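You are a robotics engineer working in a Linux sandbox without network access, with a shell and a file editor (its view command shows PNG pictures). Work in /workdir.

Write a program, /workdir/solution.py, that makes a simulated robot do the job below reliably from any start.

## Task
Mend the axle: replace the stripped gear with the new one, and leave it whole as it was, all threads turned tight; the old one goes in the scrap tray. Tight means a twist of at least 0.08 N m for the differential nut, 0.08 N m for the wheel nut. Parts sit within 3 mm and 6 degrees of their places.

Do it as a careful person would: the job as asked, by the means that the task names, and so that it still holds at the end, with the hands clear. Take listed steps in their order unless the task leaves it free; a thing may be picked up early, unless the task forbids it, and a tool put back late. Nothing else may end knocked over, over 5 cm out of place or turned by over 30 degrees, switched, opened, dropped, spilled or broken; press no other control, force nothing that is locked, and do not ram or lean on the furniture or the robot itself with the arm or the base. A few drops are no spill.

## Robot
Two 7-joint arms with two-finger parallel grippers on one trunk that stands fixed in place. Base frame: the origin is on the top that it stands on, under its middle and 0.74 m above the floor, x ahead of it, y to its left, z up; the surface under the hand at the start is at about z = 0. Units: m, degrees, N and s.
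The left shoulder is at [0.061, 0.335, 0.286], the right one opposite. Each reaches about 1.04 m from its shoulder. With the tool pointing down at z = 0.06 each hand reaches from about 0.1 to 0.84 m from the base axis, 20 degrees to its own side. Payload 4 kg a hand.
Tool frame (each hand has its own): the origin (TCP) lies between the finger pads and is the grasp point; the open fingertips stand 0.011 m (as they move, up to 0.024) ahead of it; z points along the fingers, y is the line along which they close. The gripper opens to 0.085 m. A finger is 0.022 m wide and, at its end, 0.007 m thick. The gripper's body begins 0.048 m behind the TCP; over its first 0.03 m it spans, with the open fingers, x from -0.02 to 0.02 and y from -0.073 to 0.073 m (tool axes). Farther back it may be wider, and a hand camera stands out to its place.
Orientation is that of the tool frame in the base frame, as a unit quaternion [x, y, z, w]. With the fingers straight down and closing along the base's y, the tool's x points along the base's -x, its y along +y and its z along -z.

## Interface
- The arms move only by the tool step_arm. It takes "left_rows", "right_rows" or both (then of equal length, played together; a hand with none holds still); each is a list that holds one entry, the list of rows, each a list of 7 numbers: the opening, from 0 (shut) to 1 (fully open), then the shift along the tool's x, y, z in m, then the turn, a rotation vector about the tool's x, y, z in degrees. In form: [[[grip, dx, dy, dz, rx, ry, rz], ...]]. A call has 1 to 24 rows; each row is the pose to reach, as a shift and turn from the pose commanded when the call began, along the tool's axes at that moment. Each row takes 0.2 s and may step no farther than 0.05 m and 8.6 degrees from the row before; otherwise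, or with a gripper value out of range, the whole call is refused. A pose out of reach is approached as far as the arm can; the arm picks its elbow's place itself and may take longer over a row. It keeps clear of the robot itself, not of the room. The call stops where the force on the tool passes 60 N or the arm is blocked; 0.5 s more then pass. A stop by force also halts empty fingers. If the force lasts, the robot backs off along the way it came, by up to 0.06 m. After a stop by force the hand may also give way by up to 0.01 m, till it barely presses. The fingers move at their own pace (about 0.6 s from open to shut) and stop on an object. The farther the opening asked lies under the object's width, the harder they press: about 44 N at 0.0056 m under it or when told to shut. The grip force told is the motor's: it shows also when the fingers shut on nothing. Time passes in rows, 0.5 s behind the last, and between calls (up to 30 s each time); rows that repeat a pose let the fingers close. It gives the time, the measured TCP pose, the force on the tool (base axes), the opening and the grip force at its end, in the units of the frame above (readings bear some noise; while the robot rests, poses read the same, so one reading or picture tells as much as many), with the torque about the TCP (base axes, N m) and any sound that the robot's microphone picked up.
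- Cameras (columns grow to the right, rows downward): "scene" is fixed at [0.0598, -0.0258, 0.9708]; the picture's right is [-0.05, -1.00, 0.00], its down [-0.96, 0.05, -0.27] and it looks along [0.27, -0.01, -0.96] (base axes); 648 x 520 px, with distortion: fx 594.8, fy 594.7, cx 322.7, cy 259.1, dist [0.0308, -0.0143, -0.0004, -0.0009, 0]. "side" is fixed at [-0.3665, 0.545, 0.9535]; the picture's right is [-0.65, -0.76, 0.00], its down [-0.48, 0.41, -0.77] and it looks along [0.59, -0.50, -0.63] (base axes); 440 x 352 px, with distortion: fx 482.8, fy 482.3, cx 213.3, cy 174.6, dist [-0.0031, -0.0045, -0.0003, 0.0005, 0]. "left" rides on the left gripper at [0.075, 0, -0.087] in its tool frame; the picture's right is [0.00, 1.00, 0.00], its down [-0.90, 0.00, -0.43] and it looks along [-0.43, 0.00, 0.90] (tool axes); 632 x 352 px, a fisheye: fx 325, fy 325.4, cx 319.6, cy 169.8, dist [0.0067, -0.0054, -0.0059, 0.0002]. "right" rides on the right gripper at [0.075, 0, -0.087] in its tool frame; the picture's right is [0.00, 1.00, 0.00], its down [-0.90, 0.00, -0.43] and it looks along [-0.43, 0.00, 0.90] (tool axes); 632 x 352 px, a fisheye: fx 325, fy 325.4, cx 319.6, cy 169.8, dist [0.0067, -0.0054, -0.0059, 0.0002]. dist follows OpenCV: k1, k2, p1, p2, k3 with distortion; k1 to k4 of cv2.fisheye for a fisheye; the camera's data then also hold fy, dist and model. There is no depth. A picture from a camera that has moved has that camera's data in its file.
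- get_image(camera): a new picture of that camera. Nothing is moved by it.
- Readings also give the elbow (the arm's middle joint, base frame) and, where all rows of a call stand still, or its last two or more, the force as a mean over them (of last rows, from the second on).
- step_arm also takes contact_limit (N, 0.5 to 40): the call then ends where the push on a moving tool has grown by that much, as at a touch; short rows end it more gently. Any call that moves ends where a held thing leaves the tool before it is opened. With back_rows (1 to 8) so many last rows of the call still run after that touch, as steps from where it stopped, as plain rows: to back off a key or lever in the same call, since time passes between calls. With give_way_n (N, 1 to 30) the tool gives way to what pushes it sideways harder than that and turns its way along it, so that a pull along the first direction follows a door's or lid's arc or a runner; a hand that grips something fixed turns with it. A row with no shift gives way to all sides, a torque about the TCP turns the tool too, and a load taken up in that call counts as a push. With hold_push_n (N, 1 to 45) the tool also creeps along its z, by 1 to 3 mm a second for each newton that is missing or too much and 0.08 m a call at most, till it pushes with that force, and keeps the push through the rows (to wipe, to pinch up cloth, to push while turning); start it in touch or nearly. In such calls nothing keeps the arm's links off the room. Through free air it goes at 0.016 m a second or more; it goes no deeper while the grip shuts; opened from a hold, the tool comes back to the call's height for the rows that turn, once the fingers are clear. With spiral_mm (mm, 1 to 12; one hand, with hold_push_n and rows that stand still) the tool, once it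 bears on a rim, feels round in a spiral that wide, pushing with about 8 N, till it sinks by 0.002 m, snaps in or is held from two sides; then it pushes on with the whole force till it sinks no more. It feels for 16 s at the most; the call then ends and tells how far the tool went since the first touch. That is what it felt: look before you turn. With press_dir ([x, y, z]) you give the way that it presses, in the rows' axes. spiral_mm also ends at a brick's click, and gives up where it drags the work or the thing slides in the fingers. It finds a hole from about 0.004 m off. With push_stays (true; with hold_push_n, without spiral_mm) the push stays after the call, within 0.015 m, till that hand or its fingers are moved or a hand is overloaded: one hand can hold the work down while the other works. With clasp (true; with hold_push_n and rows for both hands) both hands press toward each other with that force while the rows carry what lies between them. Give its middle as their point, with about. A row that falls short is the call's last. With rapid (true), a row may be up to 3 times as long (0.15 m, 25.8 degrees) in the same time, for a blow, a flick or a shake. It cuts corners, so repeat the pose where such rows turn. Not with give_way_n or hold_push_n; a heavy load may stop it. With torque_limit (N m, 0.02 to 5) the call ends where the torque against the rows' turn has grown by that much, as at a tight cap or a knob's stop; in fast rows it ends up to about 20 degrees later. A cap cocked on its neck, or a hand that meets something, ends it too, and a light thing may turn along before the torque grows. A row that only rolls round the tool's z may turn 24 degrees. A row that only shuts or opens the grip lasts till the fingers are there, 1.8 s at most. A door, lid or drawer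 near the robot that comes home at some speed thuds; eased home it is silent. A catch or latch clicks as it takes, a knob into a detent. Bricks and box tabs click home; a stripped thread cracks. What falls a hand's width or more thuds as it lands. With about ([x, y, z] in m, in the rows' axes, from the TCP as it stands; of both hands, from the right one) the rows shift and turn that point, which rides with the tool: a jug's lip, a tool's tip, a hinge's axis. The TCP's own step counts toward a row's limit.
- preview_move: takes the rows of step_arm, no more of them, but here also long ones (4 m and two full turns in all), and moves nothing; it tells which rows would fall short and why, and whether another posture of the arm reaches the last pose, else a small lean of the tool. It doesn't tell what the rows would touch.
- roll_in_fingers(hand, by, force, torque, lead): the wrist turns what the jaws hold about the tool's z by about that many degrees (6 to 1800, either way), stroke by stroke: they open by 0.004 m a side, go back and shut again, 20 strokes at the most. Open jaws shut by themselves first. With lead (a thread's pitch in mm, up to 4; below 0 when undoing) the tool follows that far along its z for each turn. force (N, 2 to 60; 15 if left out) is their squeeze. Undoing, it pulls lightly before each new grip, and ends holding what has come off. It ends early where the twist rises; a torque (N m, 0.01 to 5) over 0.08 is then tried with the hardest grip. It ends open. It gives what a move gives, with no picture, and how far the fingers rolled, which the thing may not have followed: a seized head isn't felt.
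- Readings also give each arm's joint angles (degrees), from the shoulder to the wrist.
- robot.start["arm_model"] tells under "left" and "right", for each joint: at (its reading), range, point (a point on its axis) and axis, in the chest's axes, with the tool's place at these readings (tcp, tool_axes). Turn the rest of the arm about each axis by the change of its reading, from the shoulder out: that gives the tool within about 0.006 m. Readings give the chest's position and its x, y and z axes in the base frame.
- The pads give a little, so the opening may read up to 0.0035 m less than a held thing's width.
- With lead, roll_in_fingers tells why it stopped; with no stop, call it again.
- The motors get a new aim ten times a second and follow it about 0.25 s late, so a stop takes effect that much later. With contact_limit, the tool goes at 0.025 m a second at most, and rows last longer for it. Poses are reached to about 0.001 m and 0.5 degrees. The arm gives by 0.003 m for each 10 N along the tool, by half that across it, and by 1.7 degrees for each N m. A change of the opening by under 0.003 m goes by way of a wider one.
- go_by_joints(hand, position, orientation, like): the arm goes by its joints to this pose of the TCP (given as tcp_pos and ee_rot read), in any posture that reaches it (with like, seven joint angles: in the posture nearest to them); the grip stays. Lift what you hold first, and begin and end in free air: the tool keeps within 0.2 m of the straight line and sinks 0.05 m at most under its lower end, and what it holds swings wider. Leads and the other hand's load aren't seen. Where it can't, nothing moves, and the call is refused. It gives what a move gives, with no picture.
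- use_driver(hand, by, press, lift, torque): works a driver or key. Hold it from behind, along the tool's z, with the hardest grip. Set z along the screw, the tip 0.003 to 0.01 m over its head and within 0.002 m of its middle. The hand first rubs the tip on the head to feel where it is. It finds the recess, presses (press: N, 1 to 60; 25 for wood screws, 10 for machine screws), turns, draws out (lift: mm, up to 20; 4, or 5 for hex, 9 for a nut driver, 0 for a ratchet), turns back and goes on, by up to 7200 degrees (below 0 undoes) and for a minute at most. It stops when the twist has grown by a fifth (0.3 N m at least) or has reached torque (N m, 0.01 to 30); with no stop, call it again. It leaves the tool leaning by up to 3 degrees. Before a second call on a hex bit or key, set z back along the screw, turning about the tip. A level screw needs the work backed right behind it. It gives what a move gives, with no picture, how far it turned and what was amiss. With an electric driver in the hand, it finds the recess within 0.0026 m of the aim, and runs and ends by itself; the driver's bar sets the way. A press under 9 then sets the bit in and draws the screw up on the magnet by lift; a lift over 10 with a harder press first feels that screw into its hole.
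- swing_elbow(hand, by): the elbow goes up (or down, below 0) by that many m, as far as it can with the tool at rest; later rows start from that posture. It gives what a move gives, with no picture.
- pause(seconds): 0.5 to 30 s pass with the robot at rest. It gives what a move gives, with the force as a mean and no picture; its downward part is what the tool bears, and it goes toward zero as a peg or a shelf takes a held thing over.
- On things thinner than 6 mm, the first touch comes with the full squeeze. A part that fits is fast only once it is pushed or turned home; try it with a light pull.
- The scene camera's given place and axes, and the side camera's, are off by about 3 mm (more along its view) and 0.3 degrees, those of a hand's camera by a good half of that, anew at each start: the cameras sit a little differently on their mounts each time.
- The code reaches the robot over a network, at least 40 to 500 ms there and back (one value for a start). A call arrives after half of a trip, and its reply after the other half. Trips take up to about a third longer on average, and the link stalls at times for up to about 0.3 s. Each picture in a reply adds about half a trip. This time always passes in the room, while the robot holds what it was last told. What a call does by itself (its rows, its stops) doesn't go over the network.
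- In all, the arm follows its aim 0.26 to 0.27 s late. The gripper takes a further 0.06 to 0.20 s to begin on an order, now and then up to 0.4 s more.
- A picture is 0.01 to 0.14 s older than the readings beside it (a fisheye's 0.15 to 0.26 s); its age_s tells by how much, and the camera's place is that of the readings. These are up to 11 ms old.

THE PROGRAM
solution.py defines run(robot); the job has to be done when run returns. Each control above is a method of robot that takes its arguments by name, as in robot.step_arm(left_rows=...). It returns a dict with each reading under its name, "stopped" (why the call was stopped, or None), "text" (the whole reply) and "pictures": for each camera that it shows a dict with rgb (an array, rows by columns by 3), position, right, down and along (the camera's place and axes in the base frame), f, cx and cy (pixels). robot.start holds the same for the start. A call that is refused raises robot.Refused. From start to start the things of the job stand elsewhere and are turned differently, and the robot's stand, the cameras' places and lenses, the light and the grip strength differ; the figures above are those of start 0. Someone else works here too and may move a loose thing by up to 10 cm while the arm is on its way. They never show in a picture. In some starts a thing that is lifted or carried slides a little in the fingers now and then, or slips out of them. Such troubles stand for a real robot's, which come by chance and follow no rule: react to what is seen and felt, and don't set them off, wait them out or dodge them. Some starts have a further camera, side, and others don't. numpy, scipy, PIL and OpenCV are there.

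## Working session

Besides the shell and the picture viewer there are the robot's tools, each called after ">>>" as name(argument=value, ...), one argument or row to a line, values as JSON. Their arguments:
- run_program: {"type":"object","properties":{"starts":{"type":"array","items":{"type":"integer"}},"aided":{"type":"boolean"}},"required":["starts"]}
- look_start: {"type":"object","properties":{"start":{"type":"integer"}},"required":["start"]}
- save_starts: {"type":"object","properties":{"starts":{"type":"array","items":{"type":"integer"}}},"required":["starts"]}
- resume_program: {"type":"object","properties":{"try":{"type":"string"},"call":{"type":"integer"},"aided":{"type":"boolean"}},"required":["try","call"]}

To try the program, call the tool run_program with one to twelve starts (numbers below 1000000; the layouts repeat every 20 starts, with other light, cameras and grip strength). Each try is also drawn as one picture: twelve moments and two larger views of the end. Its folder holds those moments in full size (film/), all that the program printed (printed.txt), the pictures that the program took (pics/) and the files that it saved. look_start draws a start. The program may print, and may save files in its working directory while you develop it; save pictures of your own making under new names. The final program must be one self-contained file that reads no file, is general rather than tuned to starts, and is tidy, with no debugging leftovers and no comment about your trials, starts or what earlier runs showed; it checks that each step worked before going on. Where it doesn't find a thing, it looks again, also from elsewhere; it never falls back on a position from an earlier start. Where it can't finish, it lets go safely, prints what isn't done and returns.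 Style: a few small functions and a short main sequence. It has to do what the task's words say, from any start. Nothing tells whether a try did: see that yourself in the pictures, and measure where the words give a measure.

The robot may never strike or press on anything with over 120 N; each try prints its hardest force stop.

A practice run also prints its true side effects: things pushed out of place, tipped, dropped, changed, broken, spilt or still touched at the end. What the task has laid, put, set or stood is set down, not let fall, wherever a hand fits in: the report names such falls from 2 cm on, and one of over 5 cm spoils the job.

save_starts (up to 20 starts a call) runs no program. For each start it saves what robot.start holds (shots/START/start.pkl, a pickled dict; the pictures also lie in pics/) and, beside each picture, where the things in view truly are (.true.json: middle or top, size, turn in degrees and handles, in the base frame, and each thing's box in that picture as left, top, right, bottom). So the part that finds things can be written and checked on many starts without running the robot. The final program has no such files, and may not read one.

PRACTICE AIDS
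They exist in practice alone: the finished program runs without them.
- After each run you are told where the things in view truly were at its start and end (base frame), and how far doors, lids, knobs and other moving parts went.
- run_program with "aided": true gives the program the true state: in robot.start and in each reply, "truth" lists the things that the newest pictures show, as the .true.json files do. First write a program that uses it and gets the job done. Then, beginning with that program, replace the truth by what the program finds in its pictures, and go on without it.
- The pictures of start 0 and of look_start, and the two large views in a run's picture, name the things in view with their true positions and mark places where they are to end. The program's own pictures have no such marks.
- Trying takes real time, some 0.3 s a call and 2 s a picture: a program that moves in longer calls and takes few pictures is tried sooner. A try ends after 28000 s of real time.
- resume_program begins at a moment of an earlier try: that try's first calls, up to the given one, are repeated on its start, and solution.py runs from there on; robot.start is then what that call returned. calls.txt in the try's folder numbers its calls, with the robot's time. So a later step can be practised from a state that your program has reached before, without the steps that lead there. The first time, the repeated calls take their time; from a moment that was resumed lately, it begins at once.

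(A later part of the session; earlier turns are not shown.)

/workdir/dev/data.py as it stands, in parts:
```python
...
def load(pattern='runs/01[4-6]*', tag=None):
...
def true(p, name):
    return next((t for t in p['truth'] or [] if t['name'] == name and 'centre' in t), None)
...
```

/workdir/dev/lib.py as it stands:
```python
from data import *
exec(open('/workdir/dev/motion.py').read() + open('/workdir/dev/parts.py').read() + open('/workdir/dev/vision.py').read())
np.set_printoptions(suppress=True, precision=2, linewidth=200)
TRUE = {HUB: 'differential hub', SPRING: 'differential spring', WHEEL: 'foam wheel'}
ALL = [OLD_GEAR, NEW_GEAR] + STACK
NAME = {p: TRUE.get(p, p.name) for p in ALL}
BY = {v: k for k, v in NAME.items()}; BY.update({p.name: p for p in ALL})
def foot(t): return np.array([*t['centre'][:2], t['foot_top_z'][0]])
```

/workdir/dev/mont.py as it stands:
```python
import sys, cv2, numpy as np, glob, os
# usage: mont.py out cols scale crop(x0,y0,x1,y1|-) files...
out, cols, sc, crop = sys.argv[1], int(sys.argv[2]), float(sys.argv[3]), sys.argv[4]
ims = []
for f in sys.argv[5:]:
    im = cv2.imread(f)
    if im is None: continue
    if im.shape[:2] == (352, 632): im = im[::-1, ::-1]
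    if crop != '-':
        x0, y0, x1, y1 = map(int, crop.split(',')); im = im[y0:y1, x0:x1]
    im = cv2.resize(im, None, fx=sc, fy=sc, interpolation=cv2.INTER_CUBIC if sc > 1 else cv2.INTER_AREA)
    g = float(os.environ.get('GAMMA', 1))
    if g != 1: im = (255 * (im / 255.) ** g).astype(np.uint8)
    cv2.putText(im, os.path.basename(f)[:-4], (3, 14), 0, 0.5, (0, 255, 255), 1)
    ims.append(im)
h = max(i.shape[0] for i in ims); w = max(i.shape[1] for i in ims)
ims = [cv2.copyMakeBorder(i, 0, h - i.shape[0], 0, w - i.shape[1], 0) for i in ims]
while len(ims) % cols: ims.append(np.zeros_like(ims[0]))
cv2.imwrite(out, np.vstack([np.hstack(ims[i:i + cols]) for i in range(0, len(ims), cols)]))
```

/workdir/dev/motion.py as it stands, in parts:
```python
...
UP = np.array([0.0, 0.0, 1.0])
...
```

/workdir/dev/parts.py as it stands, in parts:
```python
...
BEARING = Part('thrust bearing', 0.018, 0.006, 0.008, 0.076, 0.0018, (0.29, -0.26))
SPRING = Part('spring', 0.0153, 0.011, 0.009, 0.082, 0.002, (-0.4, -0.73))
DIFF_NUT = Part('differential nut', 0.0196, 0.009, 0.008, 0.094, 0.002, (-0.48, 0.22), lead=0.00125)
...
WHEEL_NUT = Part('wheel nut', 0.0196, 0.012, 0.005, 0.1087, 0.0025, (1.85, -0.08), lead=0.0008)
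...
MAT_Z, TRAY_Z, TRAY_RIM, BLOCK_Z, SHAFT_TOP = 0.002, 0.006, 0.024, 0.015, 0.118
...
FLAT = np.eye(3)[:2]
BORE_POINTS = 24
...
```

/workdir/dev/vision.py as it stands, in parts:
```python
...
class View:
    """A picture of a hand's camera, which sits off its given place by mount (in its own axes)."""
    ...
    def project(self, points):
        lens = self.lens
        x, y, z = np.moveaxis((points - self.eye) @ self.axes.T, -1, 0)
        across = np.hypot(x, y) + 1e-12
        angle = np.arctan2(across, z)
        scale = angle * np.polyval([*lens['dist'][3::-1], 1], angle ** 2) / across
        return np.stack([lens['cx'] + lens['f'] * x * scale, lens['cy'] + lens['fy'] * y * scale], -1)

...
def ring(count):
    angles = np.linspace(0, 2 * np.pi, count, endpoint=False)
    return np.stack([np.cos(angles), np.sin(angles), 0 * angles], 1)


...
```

```bash
cd /workdir; ls runs/033_start140/pics/*.png | tail -22 | xargs -n1 basename | tr '\n' ' '; echo; tail -62 runs/033_start140/calls.txt | cut -c1-150
```

```text
467_left.png 470_left.png 473_left.png 476_left.png 479_left.png 482_left.png 485_left.png 487_left.png 489_left.png 491_left.png 493_left.png 495_left.png 497_left.png 499_left.png 501_left.png 504_left.png 507_left.png 509_left.png 511_left.png 513_left.png 515_left.png 517_left.png 
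412 661.7 s step_arm
413 663.1 s step_arm
414 664.5 s step_arm
415 666.7 s step_arm
416 666.8 s get_image
417 667.8 s step_arm
418 669.3 s step_arm
419 685.2 s step_arm
420 686.2 s step_arm
421 687.4 s step_arm
422 688.2 s step_arm
423 688.3 s get_image
424 690.4 s step_arm
425 690.5 s get_image
426 692.6 s step_arm
427 693.4 s step_arm
428 693.4 s get_image
429 694.8 s step_arm
430 695.6 s step_arm
431 695.7 s get_image
432 697.1 s step_arm
433 697.9 s step_arm
434 698.0 s get_image
435 699.9 s step_arm
436 700.7 s step_arm
437 700.8 s get_image
438 702.2 s step_arm
439 703.8 s step_arm
440 703.8 s get_image
441 705.4 s step_arm
442 705.5 s get_image
443 707.5 s step_arm
444 707.6 s get_image
445 710.5 s step_arm
446 710.5 s get_image
447 713.5 s step_arm
448 713.5 s get_image
449 716.2 s step_arm
450 716.2 s get_image
451 718.1 s step_arm
452 718.2 s get_image
453 719.9 s step_arm
454 719.9 s get_image
455 722.0 s step_arm
456 722.1 s get_image
457 724.1 s step_arm
458 725.0 s step_arm
459 725.0 s get_image
460 727.3 s step_arm
461 727.4 s get_image
462 729.0 s step_arm
463 729.1 s get_image
464 731.1 s step_arm
465 731.1 s get_image
466 734.0 s step_arm
467 734.0 s get_image
468 737.0 s step_arm
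469 737.1 s get_image
470 739.8 s step_arm
471 739.9 s get_image
472 741.0 s step_arm
473 741.8 s step_arm
```

View /workdir/runs/033_start140/film.png

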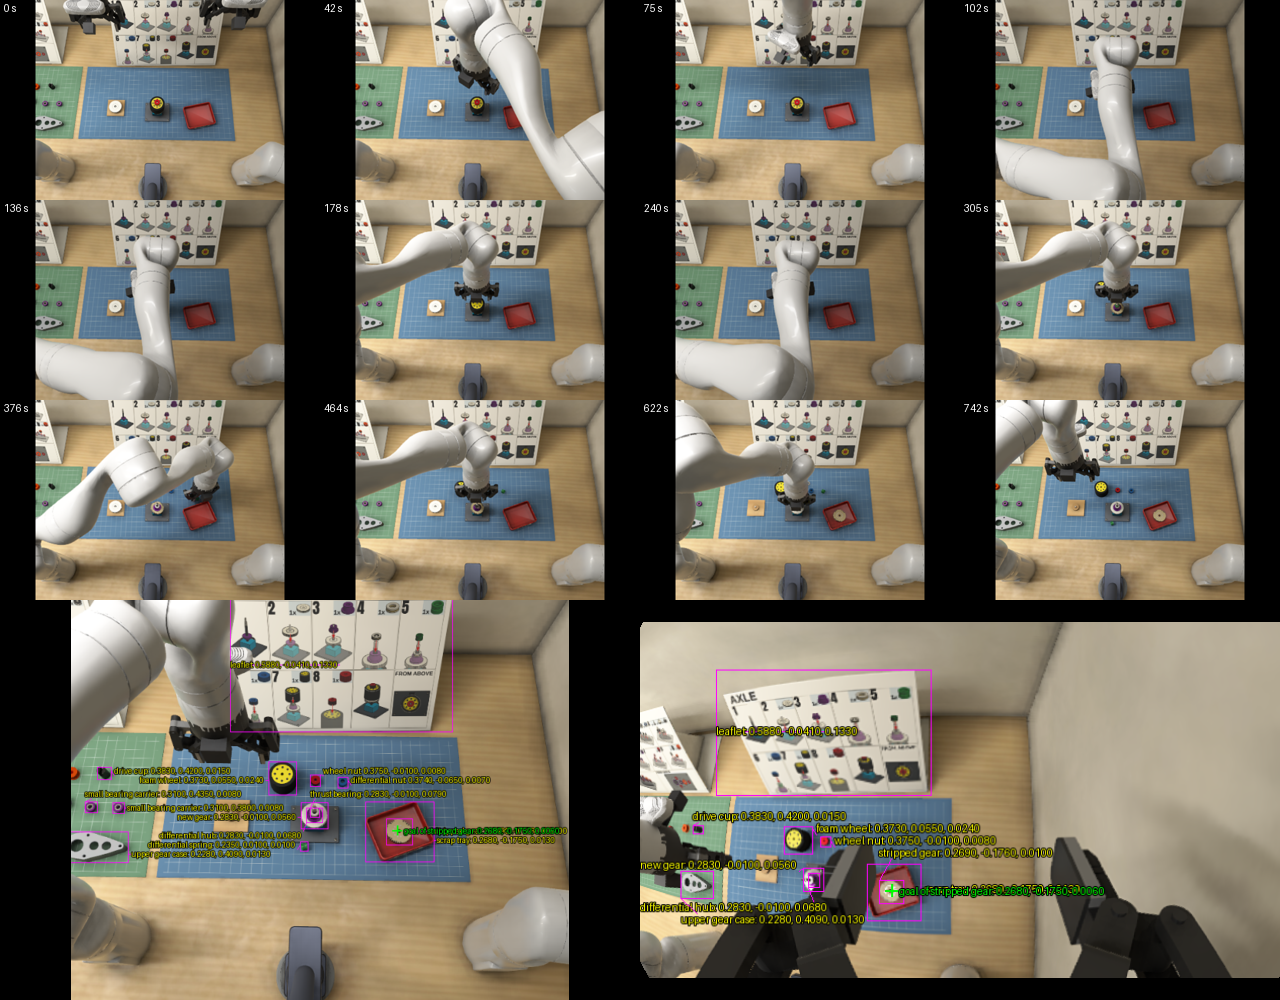

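```bash
cd /workdir; f=$(ls runs/033_start140/pics/*_left.png | awk -F/ '{n=substr($NF,1,3)+0; if (n>=405 && n<=476) print}'); echo $f | wc -w; python dev/mont.py /tmp/m.png 5 0.85 170,40,470,300 $f
```

```text
13
```

View /tmp/m.png

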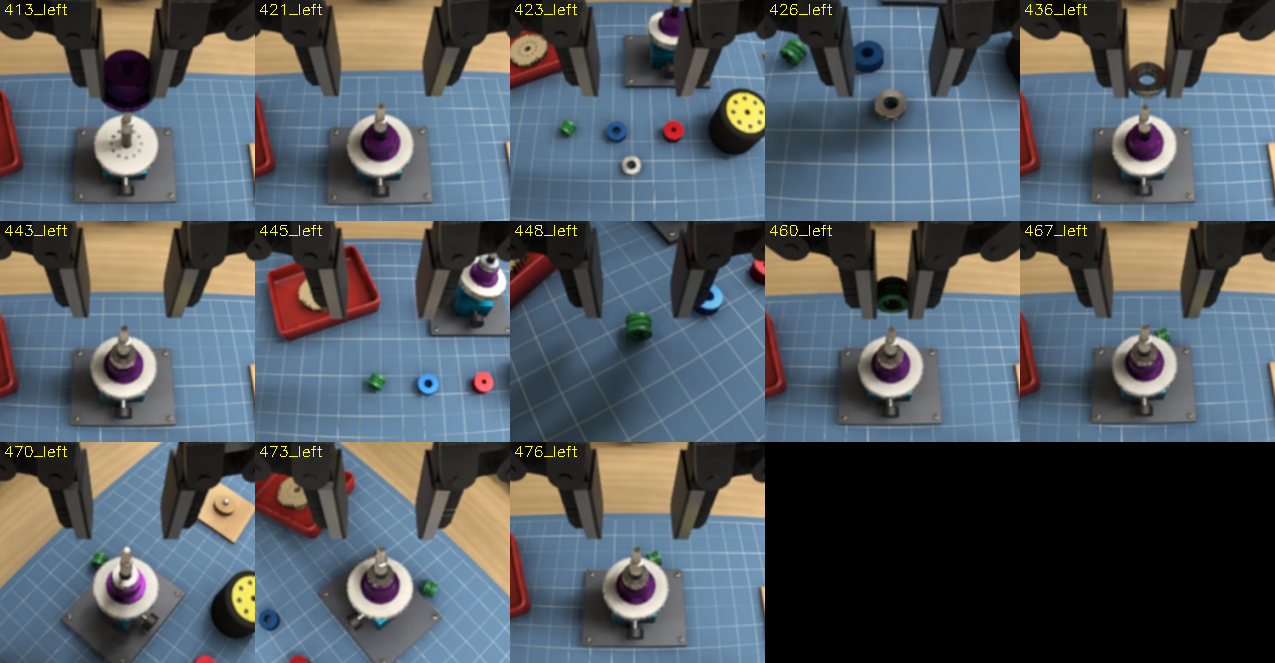

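```bash
cd /workdir; f=$(ls runs/033_start140/pics/*_left.png | awk -F/ '{n=substr($NF,1,3)+0; if (n>=150 && n<=405) print}'); echo $f | wc -w; python dev/mont.py /tmp/m.png 8 0.6 170,40,470,300 $f; head -3 runs/033_start140/calls.txt; cat runs/033_start140/printed.txt | head
```

```text
38
1 2.2 s step_arm
2 4.4 s step_arm
3 12.5 s go_by_joints
Stopped: the spring is nowhere to be seen. Not done: put on the spring, put on the differential nut, put on the wheel, put on the wheel nut.
```

View /tmp/m.png

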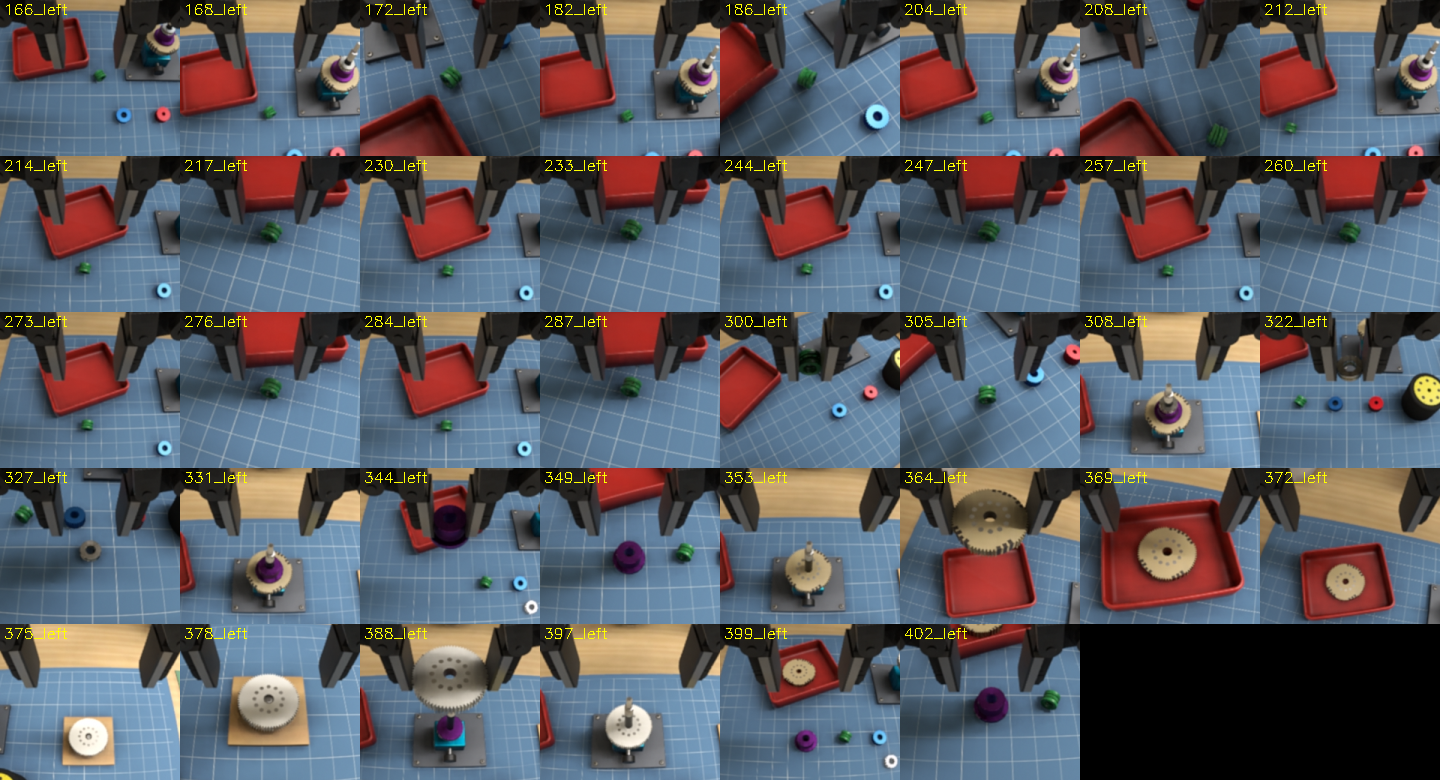

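```bash
cd /workdir; grep -h '## LANDED' runs/030*/log.txt | sed 's/ *## LANDED //' | sort | cut -c1-90; grep '## STUCK' runs/030*/log.txt | cut -c1-120
```

```text
differential nut [  98. -110.    7.] tilt 180 [0.002, 0.011]
differential nut [ -0.  -0. 106.] tilt 0 [0.101, 0.11]
differential nut [ 63. -43.   7.] tilt 0 [0.002, 0.011]
differential nut [ 65. -42.   7.] tilt 0 [0.002, 0.011]
differential nut [ 67. -43.   7.] tilt 0 [0.002, 0.011]
differential nut [ 83. -53.  12.] tilt 90 [-0.001, 0.025]
differential nut [ 88. -63.   7.] tilt 0 [0.002, 0.011]
differential nut [100. -58.   7.] tilt 0 [0.002, 0.011]
differential nut [134.  -6.   7.] tilt 0 [0.002, 0.011]
differential nut [55. 40.  7.] tilt 0 [0.002, 0.011]
hub [ 64. 106.  10.] tilt 0 [0.002, 0.018]
hub [ 91. -85.  10.] tilt 0 [0.002, 0.018]
hub [122. 212. 147.] tilt 179 [0.139, 0.155]
hub [127. 208.  10.] tilt 180 [0.002, 0.018]
hub [130. -84.  10.] tilt 0 [0.002, 0.018]
hub [131. -85.  10.] tilt 0 [0.002, 0.018]
new gear [ 0. -0. 56.] tilt 0 [0.052, 0.06]
new gear [ 0. -0. 56.] tilt 0 [0.052, 0.06]
new gear [ 15. 165.  19.] tilt 0 [0.015, 0.023]
new gear [ 15. 165.  19.] tilt 0 [0.015, 0.023]
new gear [ 15. 165.  19.] tilt 0 [0.015, 0.023]
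spring [  88. -103.    8.] tilt 0 [0.002, 0.013]
spring [ 14. 116.  10.] tilt 90 [-0.001, 0.02]
spring [ 51. -60.   8.] tilt 0 [0.002, 0.013]
spring [-0.  0. 88.] tilt 0 [0.082, 0.093]
spring [-1.  1. 88.] tilt 0 [0.082, 0.093]
spring [-1. -0. 88.] tilt 0 [0.082, 0.093]
spring [-60.  77.  10.] tilt 90 [-0.001, 0.021]
spring [44. -6. 11.] tilt 147 [0.0, 0.021]
spring [46. 21. 10.] tilt 90 [0.0, 0.019]
spring [91. 99.  8.] tilt 0 [0.002, 0.013]
stripped gear [ -20. -110.   10.] tilt 180 [0.006, 0.014]
stripped gear [-54. -40.  10.] tilt 9 [0.002, 0.017]
thrust bearing [ 0.  0. 79.] tilt 0 [0.076, 0.082]
thrust bearing [ 0.  0. 79.] tilt 0 [0.076, 0.082]
thrust bearing [ 0. -0. 79.] tilt 0 [0.076, 0.082]
thrust bearing [ 0. -0. 79.] tilt 0 [0.076, 0.082]
thrust bearing [ 0. -0. 79.] tilt 0 [0.076, 0.082]
thrust bearing [ 88. 162.   5.] tilt 0 [0.002, 0.008]
thrust bearing [-0.  0. 79.] tilt 0 [0.076, 0.082]
thrust bearing [-0.  0. 79.] tilt 0 [0.076, 0.082]
thrust bearing [119. -21.   5.] tilt 0 [0.002, 0.008]
thrust bearing [126.   9.   5.] tilt 0 [0.002, 0.008]
thrust bearing [133. -23.   5.] tilt 0 [0.002, 0.008]
wheel [  98. -131.   24.] tilt 180 [0.002, 0.046]
wheel [ 1. -2. 98.] tilt 1 [0.076, 0.121]
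wheel [ 12.   6. 117.] tilt 38 [0.078, 0.157]
wheel [ 2. -1. 98.] tilt 0 [0.076, 0.12]
wheel [ 89. -64.  24.] tilt 0 [0.002, 0.046]
wheel [-0. -1. 86.] tilt 0 [0.064, 0.108]
wheel [145. 105.  29.] tilt 90 [-0.006, 0.064]
wheel [83. 61. 24.] tilt 0 [0.002, 0.046]
wheel [88. 66. 24.] tilt 0 [0.002, 0.046]
wheel [89. 67. 24.] tilt 0 [0.002, 0.046]
wheel nut [100.  31.   8.] tilt 180 [0.002, 0.014]
wheel nut [46.  1. 11.] tilt 21 [0.001, 0.021]
wheel nut [55. 20.  8.] tilt 0 [0.002, 0.014]
wheel nut [84.  1.  8.] tilt 0 [0.002, 0.014]
wheel nut [85. 59.  8.] tilt 0 [0.002, 0.014]
wheel nut [90. -1.  8.] tilt 0 [0.002, 0.014]
wheel nut [91. -1.  8.] tilt 0 [0.002, 0.014]
wheel nut [92.  6.  8.] tilt 0 [0.002, 0.014]
wheel nut [93.  6.  8.] tilt 0 [0.002, 0.014]
runs/030_start40/log.txt:   ## STUCK the differential nut is nowhere to be seen
runs/030_start41/log.txt:   ## STUCK the wheel is nowhere to be seen
runs/030_start41/log.txt:   ## STUCK the differential nut is nowhere to be seen
runs/030_start41/log.txt:   ## STUCK the spring is nowhere to be seen
runs/030_start41/log.txt:   ## STUCK the thrust bearing is nowhere to be seen
runs/030_start41/log.txt:   ## STUCK the hub is nowhere to be seen
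runs/030_start41/log.txt:   ## STUCK the left hand did not get to [ 0.233 -0.01   0.081]
runs/030_start41/log.txt:   ## STUCK too many tries with the new gear
runs/030_start42/log.txt:   ## STUCK the wheel is nowhere to be seen
runs/030_start42/log.txt:   ## STUCK the wheel is nowhere to be seen
runs/030_start44/log.txt:   ## STUCK the spring is nowhere to be seen
runs/030_start46/log.txt:   ## STUCK there is no free place for the stripped gear
runs/030_start46/log.txt:   ## STUCK the thrust bearing is nowhere to be seen
runs/030_start48/log.txt:   ## STUCK the spring is nowhere to be seen
runs/030_start49/log.txt:   ## STUCK too many tries with the hub
runs/030_start49/log.txt:   ## STUCK too many tries with the hub
```

```bash
cd /workdir; for f in $(grep -l 'left the tool\|thud' runs/0{1,2,3}*/log.txt 2>/dev/null | grep -v 'runs/030\|031_start11[23]'); do grep -H 'thud' $f | sed -E 's/ J\[[^]]*\] ey[-0-9.]*//; s/ tl\[[^]]*\]//; s/ F\[[^]]*\]//; s/runs.//; s/.log.txt//' | cut -c1-130; done | tail -40
```

```text
015_start1:146 t311 park/set_down/let_go/set_gap L [ 318.9 -207.9  149. ] yaw180 Mz-0.01 g40.1/0  ['heard: thud']
023_start5:239 t440 put_on/travel/go L [443.7 -29.2 168.2] yaw-180 Mz-0.01 g9.6/0  ['heard: thud']
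026_start19:145 t369 park/set_down/go L [ 264.4 -199.5  118.2] yaw-180 Mz-0.03 g9.2/0 row 4 (left hand): the held thing left the t
032_start125:279 t532 put_on/travel/rise/go L [414.3  22.4 166.2] yaw180 Mz0.02 g10.0/0 row 4 (left hand): the held thing left the
032_start132: 77 t191 park/travel/go L [324.  105.6 167.1] yaw-180 Mz0.0 g50.0/2  ['head pan, tilt: [1.3, 62.2]', 'heard: thud']
```

```bash
cd /workdir; grep -n 'LANDED.*tilt \(1[0-9][0-9]\|90\)' runs/030*/log.txt | cut -c1-120; for r in $(grep -l 'LANDED.*nut.*tilt 180' runs/030*/log.txt); do echo "== $r"; grep -n '====\|screw_down missed\|STUCK\|T .*nut.*tilt 1[78][0-9]\|tighten/turn' $r | sed -E 's/ J\[[^]]*\] ey[-0-9.]*//; s/  +/ /g' | cut -c1-140 | tail -22; done
```

```text
runs/030_start40/log.txt:613:   ## LANDED differential nut [ 83. -53.  12.] tilt 90 [-0.001, 0.025]
runs/030_start42/log.txt:80:   ## LANDED wheel nut [100.  31.   8.] tilt 180 [0.002, 0.014]
runs/030_start42/log.txt:135:   ## LANDED wheel [145. 105.  29.] tilt 90 [-0.006, 0.064]
runs/030_start43/log.txt:227:   ## LANDED spring [44. -6. 11.] tilt 147 [0.0, 0.021]
runs/030_start44/log.txt:146:   ## LANDED wheel [  98. -131.   24.] tilt 180 [0.002, 0.046]
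runs/030_start44/log.txt:533:   ## LANDED spring [46. 21. 10.] tilt 90 [0.0, 0.019]
runs/030_start46/log.txt:443:   ## LANDED stripped gear [ -20. -110.   10.] tilt 180 [0.006, 0.014]
runs/030_start47/log.txt:148:   ## LANDED differential nut [  98. -110.    7.] tilt 180 [0.002, 0.011]
runs/030_start48/log.txt:225:   ## LANDED spring [-60.  77.  10.] tilt 90 [-0.001, 0.021]
runs/030_start48/log.txt:318:   ## LANDED spring [ 14. 116.  10.] tilt 90 [-0.001, 0.02]
runs/030_start49/log.txt:321:   ## LANDED hub [127. 208.  10.] tilt 180 [0.002, 0.018]
runs/030_start49/log.txt:497:   ## LANDED hub [122. 212. 147.] tilt 179 [0.139, 0.155]
== runs/030_start42/log.txt
48:==== park wheel nut
86: T wheel nut [0.383, 0.021, 0.008] yaw 138.0 tilt 180 [0.002, 0.014]
110: T wheel nut [0.372, -0.008, 0.148] yaw 138.0 tilt 179 [0.142, 0.154]
116: T wheel nut [0.373, -0.011, 0.008] yaw 138.0 tilt 180 [0.002, 0.014]
118:==== park wheel
177: ## STUCK the wheel is nowhere to be seen
178:==== park differential nut
276:==== park spring
298:==== park thrust bearing
322:==== park hub
345:==== scrap stripped gear
372:==== put_on new gear
429:==== put_on hub
466:==== put_on thrust bearing
526:==== put_on spring
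599:==== put_on differential nut
647:431 t894 put_on/screw_down/tighten/turn/_dplay L [282.1 -9.9 120.5] yaw-176 tl[ 0.4 -0.4] F[-0.9, 0.0, 0.6] Mz0.0 g19.7/32 row 5 (left h
665:==== put_on wheel
700: ## STUCK the wheel is nowhere to be seen
== runs/030_start47/log.txt
48:==== park wheel nut
89:==== park wheel
117:==== park differential nut
153: T differential nut [0.331, -0.07, 0.007] yaw 61.0 tilt 180 [0.002, 0.011]
183: T differential nut [0.323, -0.013, 0.146] yaw 60.0 tilt 180 [0.141, 0.151]
189: T differential nut [0.323, -0.015, 0.007] yaw 60.0 tilt 180 [0.002, 0.011]
191:==== park spring
234:==== park thrust bearing
260:==== park hub
285:==== scrap stripped gear
317:==== put_on new gear
434:==== put_on hub
568:==== put_on thrust bearing
663:==== put_on spring
696:==== put_on differential nut
773:542 t946 put_on/screw_down/tighten/turn/_dplay L [232.8 40.1 120.7] yaw174 tl[ 0.3 -0.1] F[0.9, -0.4, 0.6] Mz-0.09 g19.5/31 row 7 (left 
785:==== put_on wheel
825:==== put_on wheel nut
958:674 t1188 put_on/screw_down/tighten/turn/_dplay L [233.4 39.9 135. ] yaw180 tl[0.3 0.1] F[0.4, 0.8, 0.0] Mz-0.12 g19.7/31 row 6 (left ha
```

```bash
cd /workdir; python - <<'EOF'
import pickle, glob
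p = pickle.load(open(sorted(glob.glob('runs/032_start124/p1*.pkl'))[8], 'rb'))
for t in p['truth']:
    print({k: v for k, v in t.items() if k not in ('box',)})
EOF
```

```text
{'name': 'new gear', 'centre': [0.298, 0.205, 0.019], 'size': [0.049, 0.049, 0.008], 'yaw': -90.0, 'tilt': 0, 'foot_top_z': [0.015, 0.023]}
{'name': 'differential hub', 'centre': [0.283, 0.04, 0.068], 'size': [0.03, 0.03, 0.016], 'yaw': -90.0, 'tilt': 0, 'foot_top_z': [0.06, 0.076]}
{'name': 'thrust bearing', 'centre': [0.407, 0.06, 0.005], 'size': [0.018, 0.018, 0.006], 'yaw': -90.0, 'tilt': 0, 'foot_top_z': [0.002, 0.008]}
{'name': 'differential spring', 'centre': [0.374, 0.145, 0.008], 'size': [0.015, 0.015, 0.011], 'yaw': -90.0, 'tilt': 0, 'foot_top_z': [0.002, 0.013]}
{'name': 'foam wheel', 'centre': [0.374, -0.024, 0.024], 'size': [0.054, 0.054, 0.044], 'yaw': -90.0, 'tilt': 0, 'foot_top_z': [0.002, 0.046]}
{'name': 'differential nut', 'centre': [0.373, 0.095, 0.007], 'size': [0.02, 0.02, 0.009], 'yaw': -169.0, 'tilt': 0, 'foot_top_z': [0.002, 0.011]}
{'name': 'wheel nut', 'centre': [0.373, 0.04, 0.008], 'size': [0.02, 0.02, 0.012], 'yaw': -167.0, 'tilt': 0, 'foot_top_z': [0.002, 0.014]}
{'name': 'stripped gear', 'centre': [0.283, 0.04, 0.056], 'size': [0.049, 0.049, 0.008], 'yaw': -90.0, 'tilt': 0, 'foot_top_z': [0.052, 0.06]}
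{'name': 'scrap tray', 'top': [0.256, -0.088, 0.006], 'size': [0.1, 0.08], 'yaw': 76.0}
{'name': 'scrap tray', 'centre': [0.256, -0.088, 0.013], 'size': [0.11, 0.09, 0.022], 'yaw': -104.0, 'tilt': 0, 'foot_top_z': [0.002, 0.024]}
{'name': 'leaflet', 'centre': [0.581, 0.093, 0.133], 'size': [0.42, 0.193, 0.265], 'yaw': -90.0, 'tilt': 0, 'foot_top_z': [0.0, 0.265]}
{'name': 'small bearing carrier', 'centre': [0.31, 0.43, 0.008], 'size': [0.021, 0.021, 0.012], 'yaw': -90.0, 'tilt': 0, 'foot_top_z': [0.002, 0.014]}
```

```bash
cd /workdir/dev; cat > t24.py <<'EOF'
from lib import *
import sys
def outline2(view, part, place, pose):
    points, tangents = [], []
    axis = pose.apply(UP)
    for radius, height, count in [(*rim, 48) for rim in part.rims] + [(part.bore / 2, part.height, BORE_POINTS)]:
        outward = pose.apply(ring(count))
        rim = place + outward * radius + axis * height
        shown = (np.sum((view.eye - rim) * outward, 1) > 0) | (height > 0)
        points.append(rim[shown]); tangents.append(np.cross(axis, outward[shown]))
    return np.concatenate(points), np.concatenate(tangents)
def fit2(view, part, place, ways, pose):
    points, tangents = outline2(view, part, place, pose)
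    shares = [np.linspace(-1, 1, 2 * int(np.linalg.norm(way) / 0.0005) + 3) for way in ways]
    steps = np.stack(np.meshgrid(*shares), -1).reshape(-1, len(ways)) @ np.array(ways)
    best = np.zeros(3)
    for scale in (1, 1 / 5):
        shifts = best + steps * scale
        sharpness = view.sharpness(points + shifts[:, None], tangents)
        best, edges = shifts[sharpness.mean(1).argmax()], sharpness[sharpness.mean(1).argmax()]
    return best, edges.mean(), np.percentile(edges, 25), edges[-BORE_POINTS:].mean()
def lying(view, part, place):
    out = []
    for yaw in range(0, 360, 10):
        pose = Rot.from_euler('ZY', [yaw, 90], degrees=True); axis = pose.apply(UP)
        if axis @ (view.eye - place) < -0.005: continue
        out.append((yaw, *fit2(view, part, place + UP * part.radius - axis * part.height / 2, FLAT * 0.005, pose)))
    return max(out, key=lambda o: o[2])
if __name__ == '__main__':
  n = {}
  for p in load(sys.argv[1]):
    if p['who'].split('/')[-2] not in ('pick_up', 'set_down') : continue
    part = BY[p['tag']]
    if part not in (SPRING, BEARING, DIFF_NUT, WHEEL_NUT): continue
    t = true(p, NAME[part])
    if t is None: continue
    view = View(p['pic'], p['mount']); place = np.array([*t['centre'][:2], MAT_Z])
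    if np.linalg.norm(view.project(place) - [316, 130]) > 90: continue
    if t['tilt'] < 20:
        n[part] = n.get(part, 0) + 1
        if n[part] > int(sys.argv[2]): continue
    u = fit2(view, part, place, FLAT * 0.005, Rot.identity()); l = lying(view, part, place)
    print(f"{p['id']:8s}{part.name[:8]:9s} tilt {t['tilt']:3.0f} yaw {t['yaw']:5.0f} | up {u[1]:.2f} {u[2]:.2f} bore {u[3]:.2f} | lying {l[2]:.2f} {l[3]:.2f} bore {l[4]:.2f} yaw {l[0] % 180:3d} off {l[1][:2] * 1e3} ratio {l[2] / u[1]:.2f}")
EOF
python t24.py 'runs/030*' 9 | sort -k2,2 -s
```

```text
40:120  differen  tilt   0 yaw  -171 | up 0.61 0.52 bore 0.72 | lying 0.38 0.21 bore 0.28 yaw   0 off [ 1.73 -1.18] ratio 0.62
40:404  differen  tilt   0 yaw  -171 | up 0.59 0.48 bore 0.70 | lying 0.38 0.15 bore 0.65 yaw  80 off [4.18 3.91] ratio 0.64
40:452  differen  tilt  90 yaw  -134 | up 0.37 0.23 bore 0.29 | lying 0.50 0.37 bore 0.31 yaw 140 off [ 0.09 -1.18] ratio 1.38
40:478  differen  tilt  90 yaw   174 | up 0.41 0.28 bore 0.44 | lying 0.51 0.43 bore 0.38 yaw  80 off [ 0.36 -0.55] ratio 1.25
40:489  differen  tilt  90 yaw   131 | up 0.38 0.21 bore 0.26 | lying 0.52 0.40 bore 0.47 yaw  40 off [0.82 0.  ] ratio 1.37
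40:506  differen  tilt  90 yaw    89 | up 0.41 0.26 bore 0.33 | lying 0.55 0.46 bore 0.49 yaw   0 off [ 0.64 -0.55] ratio 1.34
42:157  differen  tilt   0 yaw  -169 | up 0.59 0.38 bore 0.81 | lying 0.38 0.22 bore 0.41 yaw 170 off [ 4.82 -5.91] ratio 0.63
42:173  differen  tilt   0 yaw  -174 | up 0.60 0.37 bore 0.84 | lying 0.38 0.21 bore 0.41 yaw   0 off [ 5.18 -5.45] ratio 0.63
42:186  differen  tilt   0 yaw  -146 | up 0.58 0.51 bore 0.68 | lying 0.37 0.16 bore 0.29 yaw   0 off [ 3.73 -0.36] ratio 0.63
42:397  differen  tilt   0 yaw  -146 | up 0.57 0.50 bore 0.65 | lying 0.37 0.14 bore 0.63 yaw  80 off [3.64 4.73] ratio 0.65
43:154  differen  tilt   0 yaw  -144 | up 0.50 0.44 bore 0.59 | lying 0.36 0.21 bore 0.27 yaw   0 off [ 3.73 -1.18] ratio 0.72
43:430  differen  tilt   0 yaw  -144 | up 0.49 0.45 bore 0.56 | lying 0.34 0.18 bore 0.52 yaw  80 off [2.91 4.  ] ratio 0.70
44:163  differen  tilt   0 yaw  -167 | up 0.53 0.43 bore 0.62 | lying 0.38 0.19 bore 0.58 yaw  80 off [3.36 4.27] ratio 0.71
47:121  differen  tilt 180 yaw    61 | up 0.55 0.50 bore 0.64 | lying 0.39 0.20 bore 0.60 yaw  80 off [3.45 4.55] ratio 0.70
47:136  differen  tilt 180 yaw    60 | up 0.55 0.46 bore 0.68 | lying 0.36 0.16 bore 0.25 yaw   0 off [3.55 0.  ] ratio 0.65
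47:488  differen  tilt 180 yaw    60 | up 0.55 0.48 bore 0.65 | lying 0.36 0.14 bore 0.25 yaw   0 off [3.36 0.09] ratio 0.67
40:143  spring    tilt   0 yaw   -87 | up 0.57 0.36 bore 0.88 | lying 0.44 0.24 bore 0.55 yaw 140 off [-4.82  4.18] ratio 0.78
40:157  spring    tilt   0 yaw   -58 | up 0.54 0.42 bore 0.80 | lying 0.45 0.28 bore 0.47 yaw  90 off [ 3.64 -2.  ] ratio 0.82
40:364  spring    tilt   0 yaw   -58 | up 0.53 0.40 bore 0.76 | lying 0.42 0.25 bore 0.44 yaw  90 off [ 4.55 -2.  ] ratio 0.79
42:203  spring    tilt   0 yaw   -90 | up 0.53 0.41 bore 0.78 | lying 0.40 0.25 bore 0.52 yaw  90 off [0.55 1.27] ratio 0.76
42:351  spring    tilt   0 yaw   -90 | up 0.53 0.42 bore 0.74 | lying 0.41 0.26 bore 0.49 yaw  90 off [ 0.55 -1.36] ratio 0.77
42:368  spring    tilt   0 yaw   -90 | up 0.53 0.42 bore 0.75 | lying 0.42 0.29 bore 0.51 yaw  90 off [ 1.18 -1.91] ratio 0.80
42:374  spring    tilt   0 yaw   -90 | up 0.50 0.37 bore 0.70 | lying 0.40 0.31 bore 0.44 yaw  80 off [-0.73  0.91] ratio 0.79
43:192  spring    tilt 147 yaw   -62 | up 0.37 0.26 bore 0.55 | lying 0.39 0.28 bore 0.46 yaw  70 off [-4.36  2.64] ratio 1.06
43:205  spring    tilt 180 yaw   -44 | up 0.46 0.36 bore 0.60 | lying 0.40 0.27 bore 0.46 yaw  90 off [ 2.36 -1.64] ratio 0.87
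43:409  spring    tilt 180 yaw   -44 | up 0.45 0.34 bore 0.66 | lying 0.40 0.28 bore 0.53 yaw 160 off [-6.    2.09] ratio 0.87
44:186  spring    tilt   0 yaw   -90 | up 0.48 0.36 bore 0.68 | lying 0.39 0.28 bore 0.47 yaw  90 off [ 1.55 -2.27] ratio 0.82
44:199  spring    tilt   0 yaw   -89 | up 0.49 0.41 bore 0.70 | lying 0.42 0.28 bore 0.50 yaw  90 off [ 2.64 -1.27] ratio 0.85
44:374  spring    tilt  90 yaw     3 | up 0.32 0.24 bore 0.32 | lying 0.37 0.29 bore 0.35 yaw  90 off [-0.82 -0.55] ratio 1.16
44:385  spring    tilt  90 yaw  -149 | up 0.35 0.26 bore 0.31 | lying 0.40 0.33 bore 0.45 yaw 110 off [ 0.73 -0.55] ratio 1.13
44:398  spring    tilt  90 yaw  -165 | up 0.31 0.20 bore 0.31 | lying 0.39 0.36 bore 0.40 yaw 100 off [-0.09  0.18] ratio 1.28
44:404  spring    tilt  90 yaw  -165 | up 0.31 0.20 bore 0.31 | lying 0.40 0.39 bore 0.41 yaw 100 off [-0.64  0.18] ratio 1.28
44:416  spring    tilt  90 yaw  -165 | up 0.31 0.23 bore 0.27 | lying 0.42 0.40 bore 0.43 yaw 100 off [-0.73 -0.55] ratio 1.34
44:427  spring    tilt  90 yaw  -165 | up 0.31 0.24 bore 0.32 | lying 0.43 0.41 bore 0.45 yaw 100 off [-0.91 -1.09] ratio 1.37
44:438  spring    tilt  90 yaw  -165 | up 0.32 0.24 bore 0.29 | lying 0.42 0.39 bore 0.44 yaw 100 off [-0.64  0.09] ratio 1.31
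44:450  spring    tilt  90 yaw  -165 | up 0.38 0.28 bore 0.45 | lying 0.47 0.39 bore 0.42 yaw 100 off [ 0.55 -0.45] ratio 1.23
48:192  spring    tilt  90 yaw    64 | up 0.30 0.23 bore 0.30 | lying 0.37 0.33 bore 0.38 yaw 150 off [ 0.27 -0.09] ratio 1.22
48:208  spring    tilt  90 yaw    89 | up 0.33 0.25 bore 0.27 | lying 0.42 0.35 bore 0.36 yaw   0 off [0.36 0.36] ratio 1.26
48:239  spring    tilt  90 yaw   -98 | up 0.28 0.20 bore 0.34 | lying 0.37 0.33 bore 0.36 yaw 170 off [-0.18 -0.64] ratio 1.31
48:247  spring    tilt  90 yaw   -98 | up 0.30 0.23 bore 0.31 | lying 0.37 0.34 bore 0.36 yaw 170 off [-0.18 -1.18] ratio 1.25
48:261  spring    tilt  90 yaw   -90 | up 0.29 0.20 bore 0.36 | lying 0.37 0.32 bore 0.41 yaw   0 off [0.73 0.  ] ratio 1.27
48:276  spring    tilt  90 yaw   -90 | up 0.30 0.22 bore 0.34 | lying 0.39 0.34 bore 0.40 yaw   0 off [0.45 0.36] ratio 1.27
48:291  spring    tilt  90 yaw   -90 | up 0.29 0.20 bore 0.37 | lying 0.38 0.33 bore 0.40 yaw   0 off [0.   0.82] ratio 1.34
48:298  spring    tilt  90 yaw   -90 | up 0.37 0.26 bore 0.31 | lying 0.50 0.38 bore 0.47 yaw   0 off [-0.27  0.55] ratio 1.35
48:316  spring    tilt  90 yaw     0 | up 0.31 0.24 bore 0.26 | lying 0.42 0.37 bore 0.44 yaw  90 off [0.18 0.73] ratio 1.36
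48:450  spring    tilt  90 yaw     0 | up 0.32 0.22 bore 0.27 | lying 0.45 0.40 bore 0.48 yaw  90 off [0.   0.73] ratio 1.41
48:473  spring    tilt  90 yaw     0 | up 0.39 0.29 bore 0.41 | lying 0.48 0.41 bore 0.44 yaw  90 off [-0.82  0.27] ratio 1.26
48:490  spring    tilt  90 yaw    -2 | up 0.40 0.30 bore 0.40 | lying 0.47 0.38 bore 0.53 yaw  90 off [-0.45  0.45] ratio 1.19
48:496  spring    tilt  90 yaw    -2 | up 0.39 0.29 bore 0.42 | lying 0.47 0.38 bore 0.46 yaw  90 off [-0.64  0.82] ratio 1.21
48:510  spring    tilt  90 yaw    -3 | up 0.39 0.33 bore 0.35 | lying 0.47 0.39 bore 0.50 yaw  90 off [-0.09  0.18] ratio 1.20
48:516  spring    tilt  90 yaw    -3 | up 0.41 0.30 bore 0.43 | lying 0.47 0.40 bore 0.47 yaw  90 off [0.09 0.09] ratio 1.14
40:176  thrust b  tilt   0 yaw   -91 | up 0.49 0.35 bore 0.74 | lying 0.37 0.21 bore 0.51 yaw  80 off [ 3.27 -0.27] ratio 0.76
40:305  thrust b  tilt   0 yaw   -91 | up 0.49 0.34 bore 0.74 | lying 0.37 0.21 bore 0.49 yaw  40 off [-0.18 -2.36] ratio 0.76
42:222  thrust b  tilt   0 yaw   -86 | up 0.50 0.33 bore 0.79 | lying 0.38 0.21 bore 0.30 yaw  10 off [ 0.36 -5.27] ratio 0.77
42:311  thrust b  tilt   0 yaw   -86 | up 0.50 0.33 bore 0.80 | lying 0.39 0.17 bore 0.64 yaw  10 off [ 0.91 -0.64] ratio 0.78
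43:225  thrust b  tilt   0 yaw   -87 | up 0.42 0.29 bore 0.68 | lying 0.36 0.21 bore 0.48 yaw  80 off [ 2.55 -0.82] ratio 0.86
43:347  thrust b  tilt   0 yaw   -87 | up 0.45 0.32 bore 0.70 | lying 0.37 0.18 bore 0.64 yaw  20 off [ 0.09 -1.73] ratio 0.81
44:216  thrust b  tilt   0 yaw   -90 | up 0.46 0.32 bore 0.70 | lying 0.35 0.19 bore 0.25 yaw  10 off [ 0.27 -5.55] ratio 0.77
44:327  thrust b  tilt   0 yaw   -90 | up 0.46 0.32 bore 0.72 | lying 0.36 0.22 bore 0.48 yaw  90 off [2.64 0.27] ratio 0.78
45:170  thrust b  tilt   0 yaw   -92 | up 0.42 0.30 bore 0.61 | lying 0.35 0.17 bore 0.32 yaw  90 off [-4.91 -0.73] ratio 0.82
40:062  wheel nu  tilt   0 yaw  -169 | up 0.61 0.48 bore 0.51 | lying 0.49 0.25 bore 0.74 yaw  90 off [5.55 2.36] ratio 0.80
41:064  wheel nu  tilt   0 yaw  -117 | up 0.51 0.44 bore 0.40 | lying 0.48 0.28 bore 0.69 yaw 100 off [-1.91  2.55] ratio 0.95
41:078  wheel nu  tilt   0 yaw  -131 | up 0.54 0.47 bore 0.48 | lying 0.44 0.21 bore 0.65 yaw  80 off [3.36 2.09] ratio 0.82
42:067  wheel nu  tilt 180 yaw   138 | up 0.59 0.46 bore 0.48 | lying 0.47 0.24 bore 0.72 yaw  80 off [0.36 2.82] ratio 0.80
42:080  wheel nu  tilt 180 yaw   138 | up 0.60 0.48 bore 0.51 | lying 0.46 0.18 bore 0.72 yaw  80 off [-0.55  3.  ] ratio 0.78
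43:065  wheel nu  tilt   0 yaw  -139 | up 0.52 0.44 bore 0.44 | lying 0.46 0.25 bore 0.70 yaw  80 off [0.09 2.73] ratio 0.88
43:498  wheel nu  tilt   0 yaw  -139 | up 0.52 0.43 bore 0.43 | lying 0.45 0.22 bore 0.65 yaw  80 off [2.27 2.55] ratio 0.86
44:065  wheel nu  tilt   0 yaw  -171 | up 0.54 0.43 bore 0.44 | lying 0.47 0.23 bore 0.73 yaw  80 off [2.18 2.73] ratio 0.88
44:078  wheel nu  tilt   0 yaw  -170 | up 0.55 0.43 bore 0.45 | lying 0.47 0.21 bore 0.71 yaw  80 off [3.   2.36] ratio 0.85
45:065  wheel nu  tilt  21 yaw  -168 | up 0.46 0.33 bore 0.54 | lying 0.41 0.19 bore 0.66 yaw  80 off [-0.64  3.64] ratio 0.90
45:079  wheel nu  tilt   0 yaw  -169 | up 0.54 0.46 bore 0.48 | lying 0.45 0.22 bore 0.69 yaw  80 off [0.36 3.36] ratio 0.84
45:395  wheel nu  tilt   0 yaw  -169 | up 0.52 0.43 bore 0.42 | lying 0.44 0.19 bore 0.67 yaw  80 off [0.09 3.27] ratio 0.84
```

```bash
cd /workdir/dev; cat ../runs/033_start140/pics/448_left.json | head -c 900; echo; cat > t25.py <<'EOF'
from t24 import *
import json
def pic(f):
    j = json.load(open(f[:-4] + '.json')); j = {k: (np.array(v) if isinstance(v, list) else v) for k, v in j.items()}
    j['rgb'] = cv2.imread(f)[..., ::-1]; return j
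fs = sorted(glob.glob('/workdir/runs/033_start140/pics/*_left.png'))
print([os.path.basename(f)[:3] for f in fs[:6]])
print(pic(fs[1]).keys())
EOF
python t25.py
```

```text
{"position": [0.4386, -0.1541, 0.1488], "right": [-0.4966, -0.868, -0.0038], "down": [-0.7845, 0.447, 0.43], "along": [-0.3715, 0.2165, -0.9028], "f": 325.0, "cx": 319.6, "cy": 169.8, "fy": 325.4, "dist": [0.0067, -0.0054, -0.0059, 0.0002], "model": "fisheye", "age_s": 0.223}
['000', '026', '030', '034', '036', '040']
dict_keys(['position', 'right', 'down', 'along', 'f', 'cx', 'cy', 'fy', 'dist', 'model', 'age_s', 'rgb'])
```

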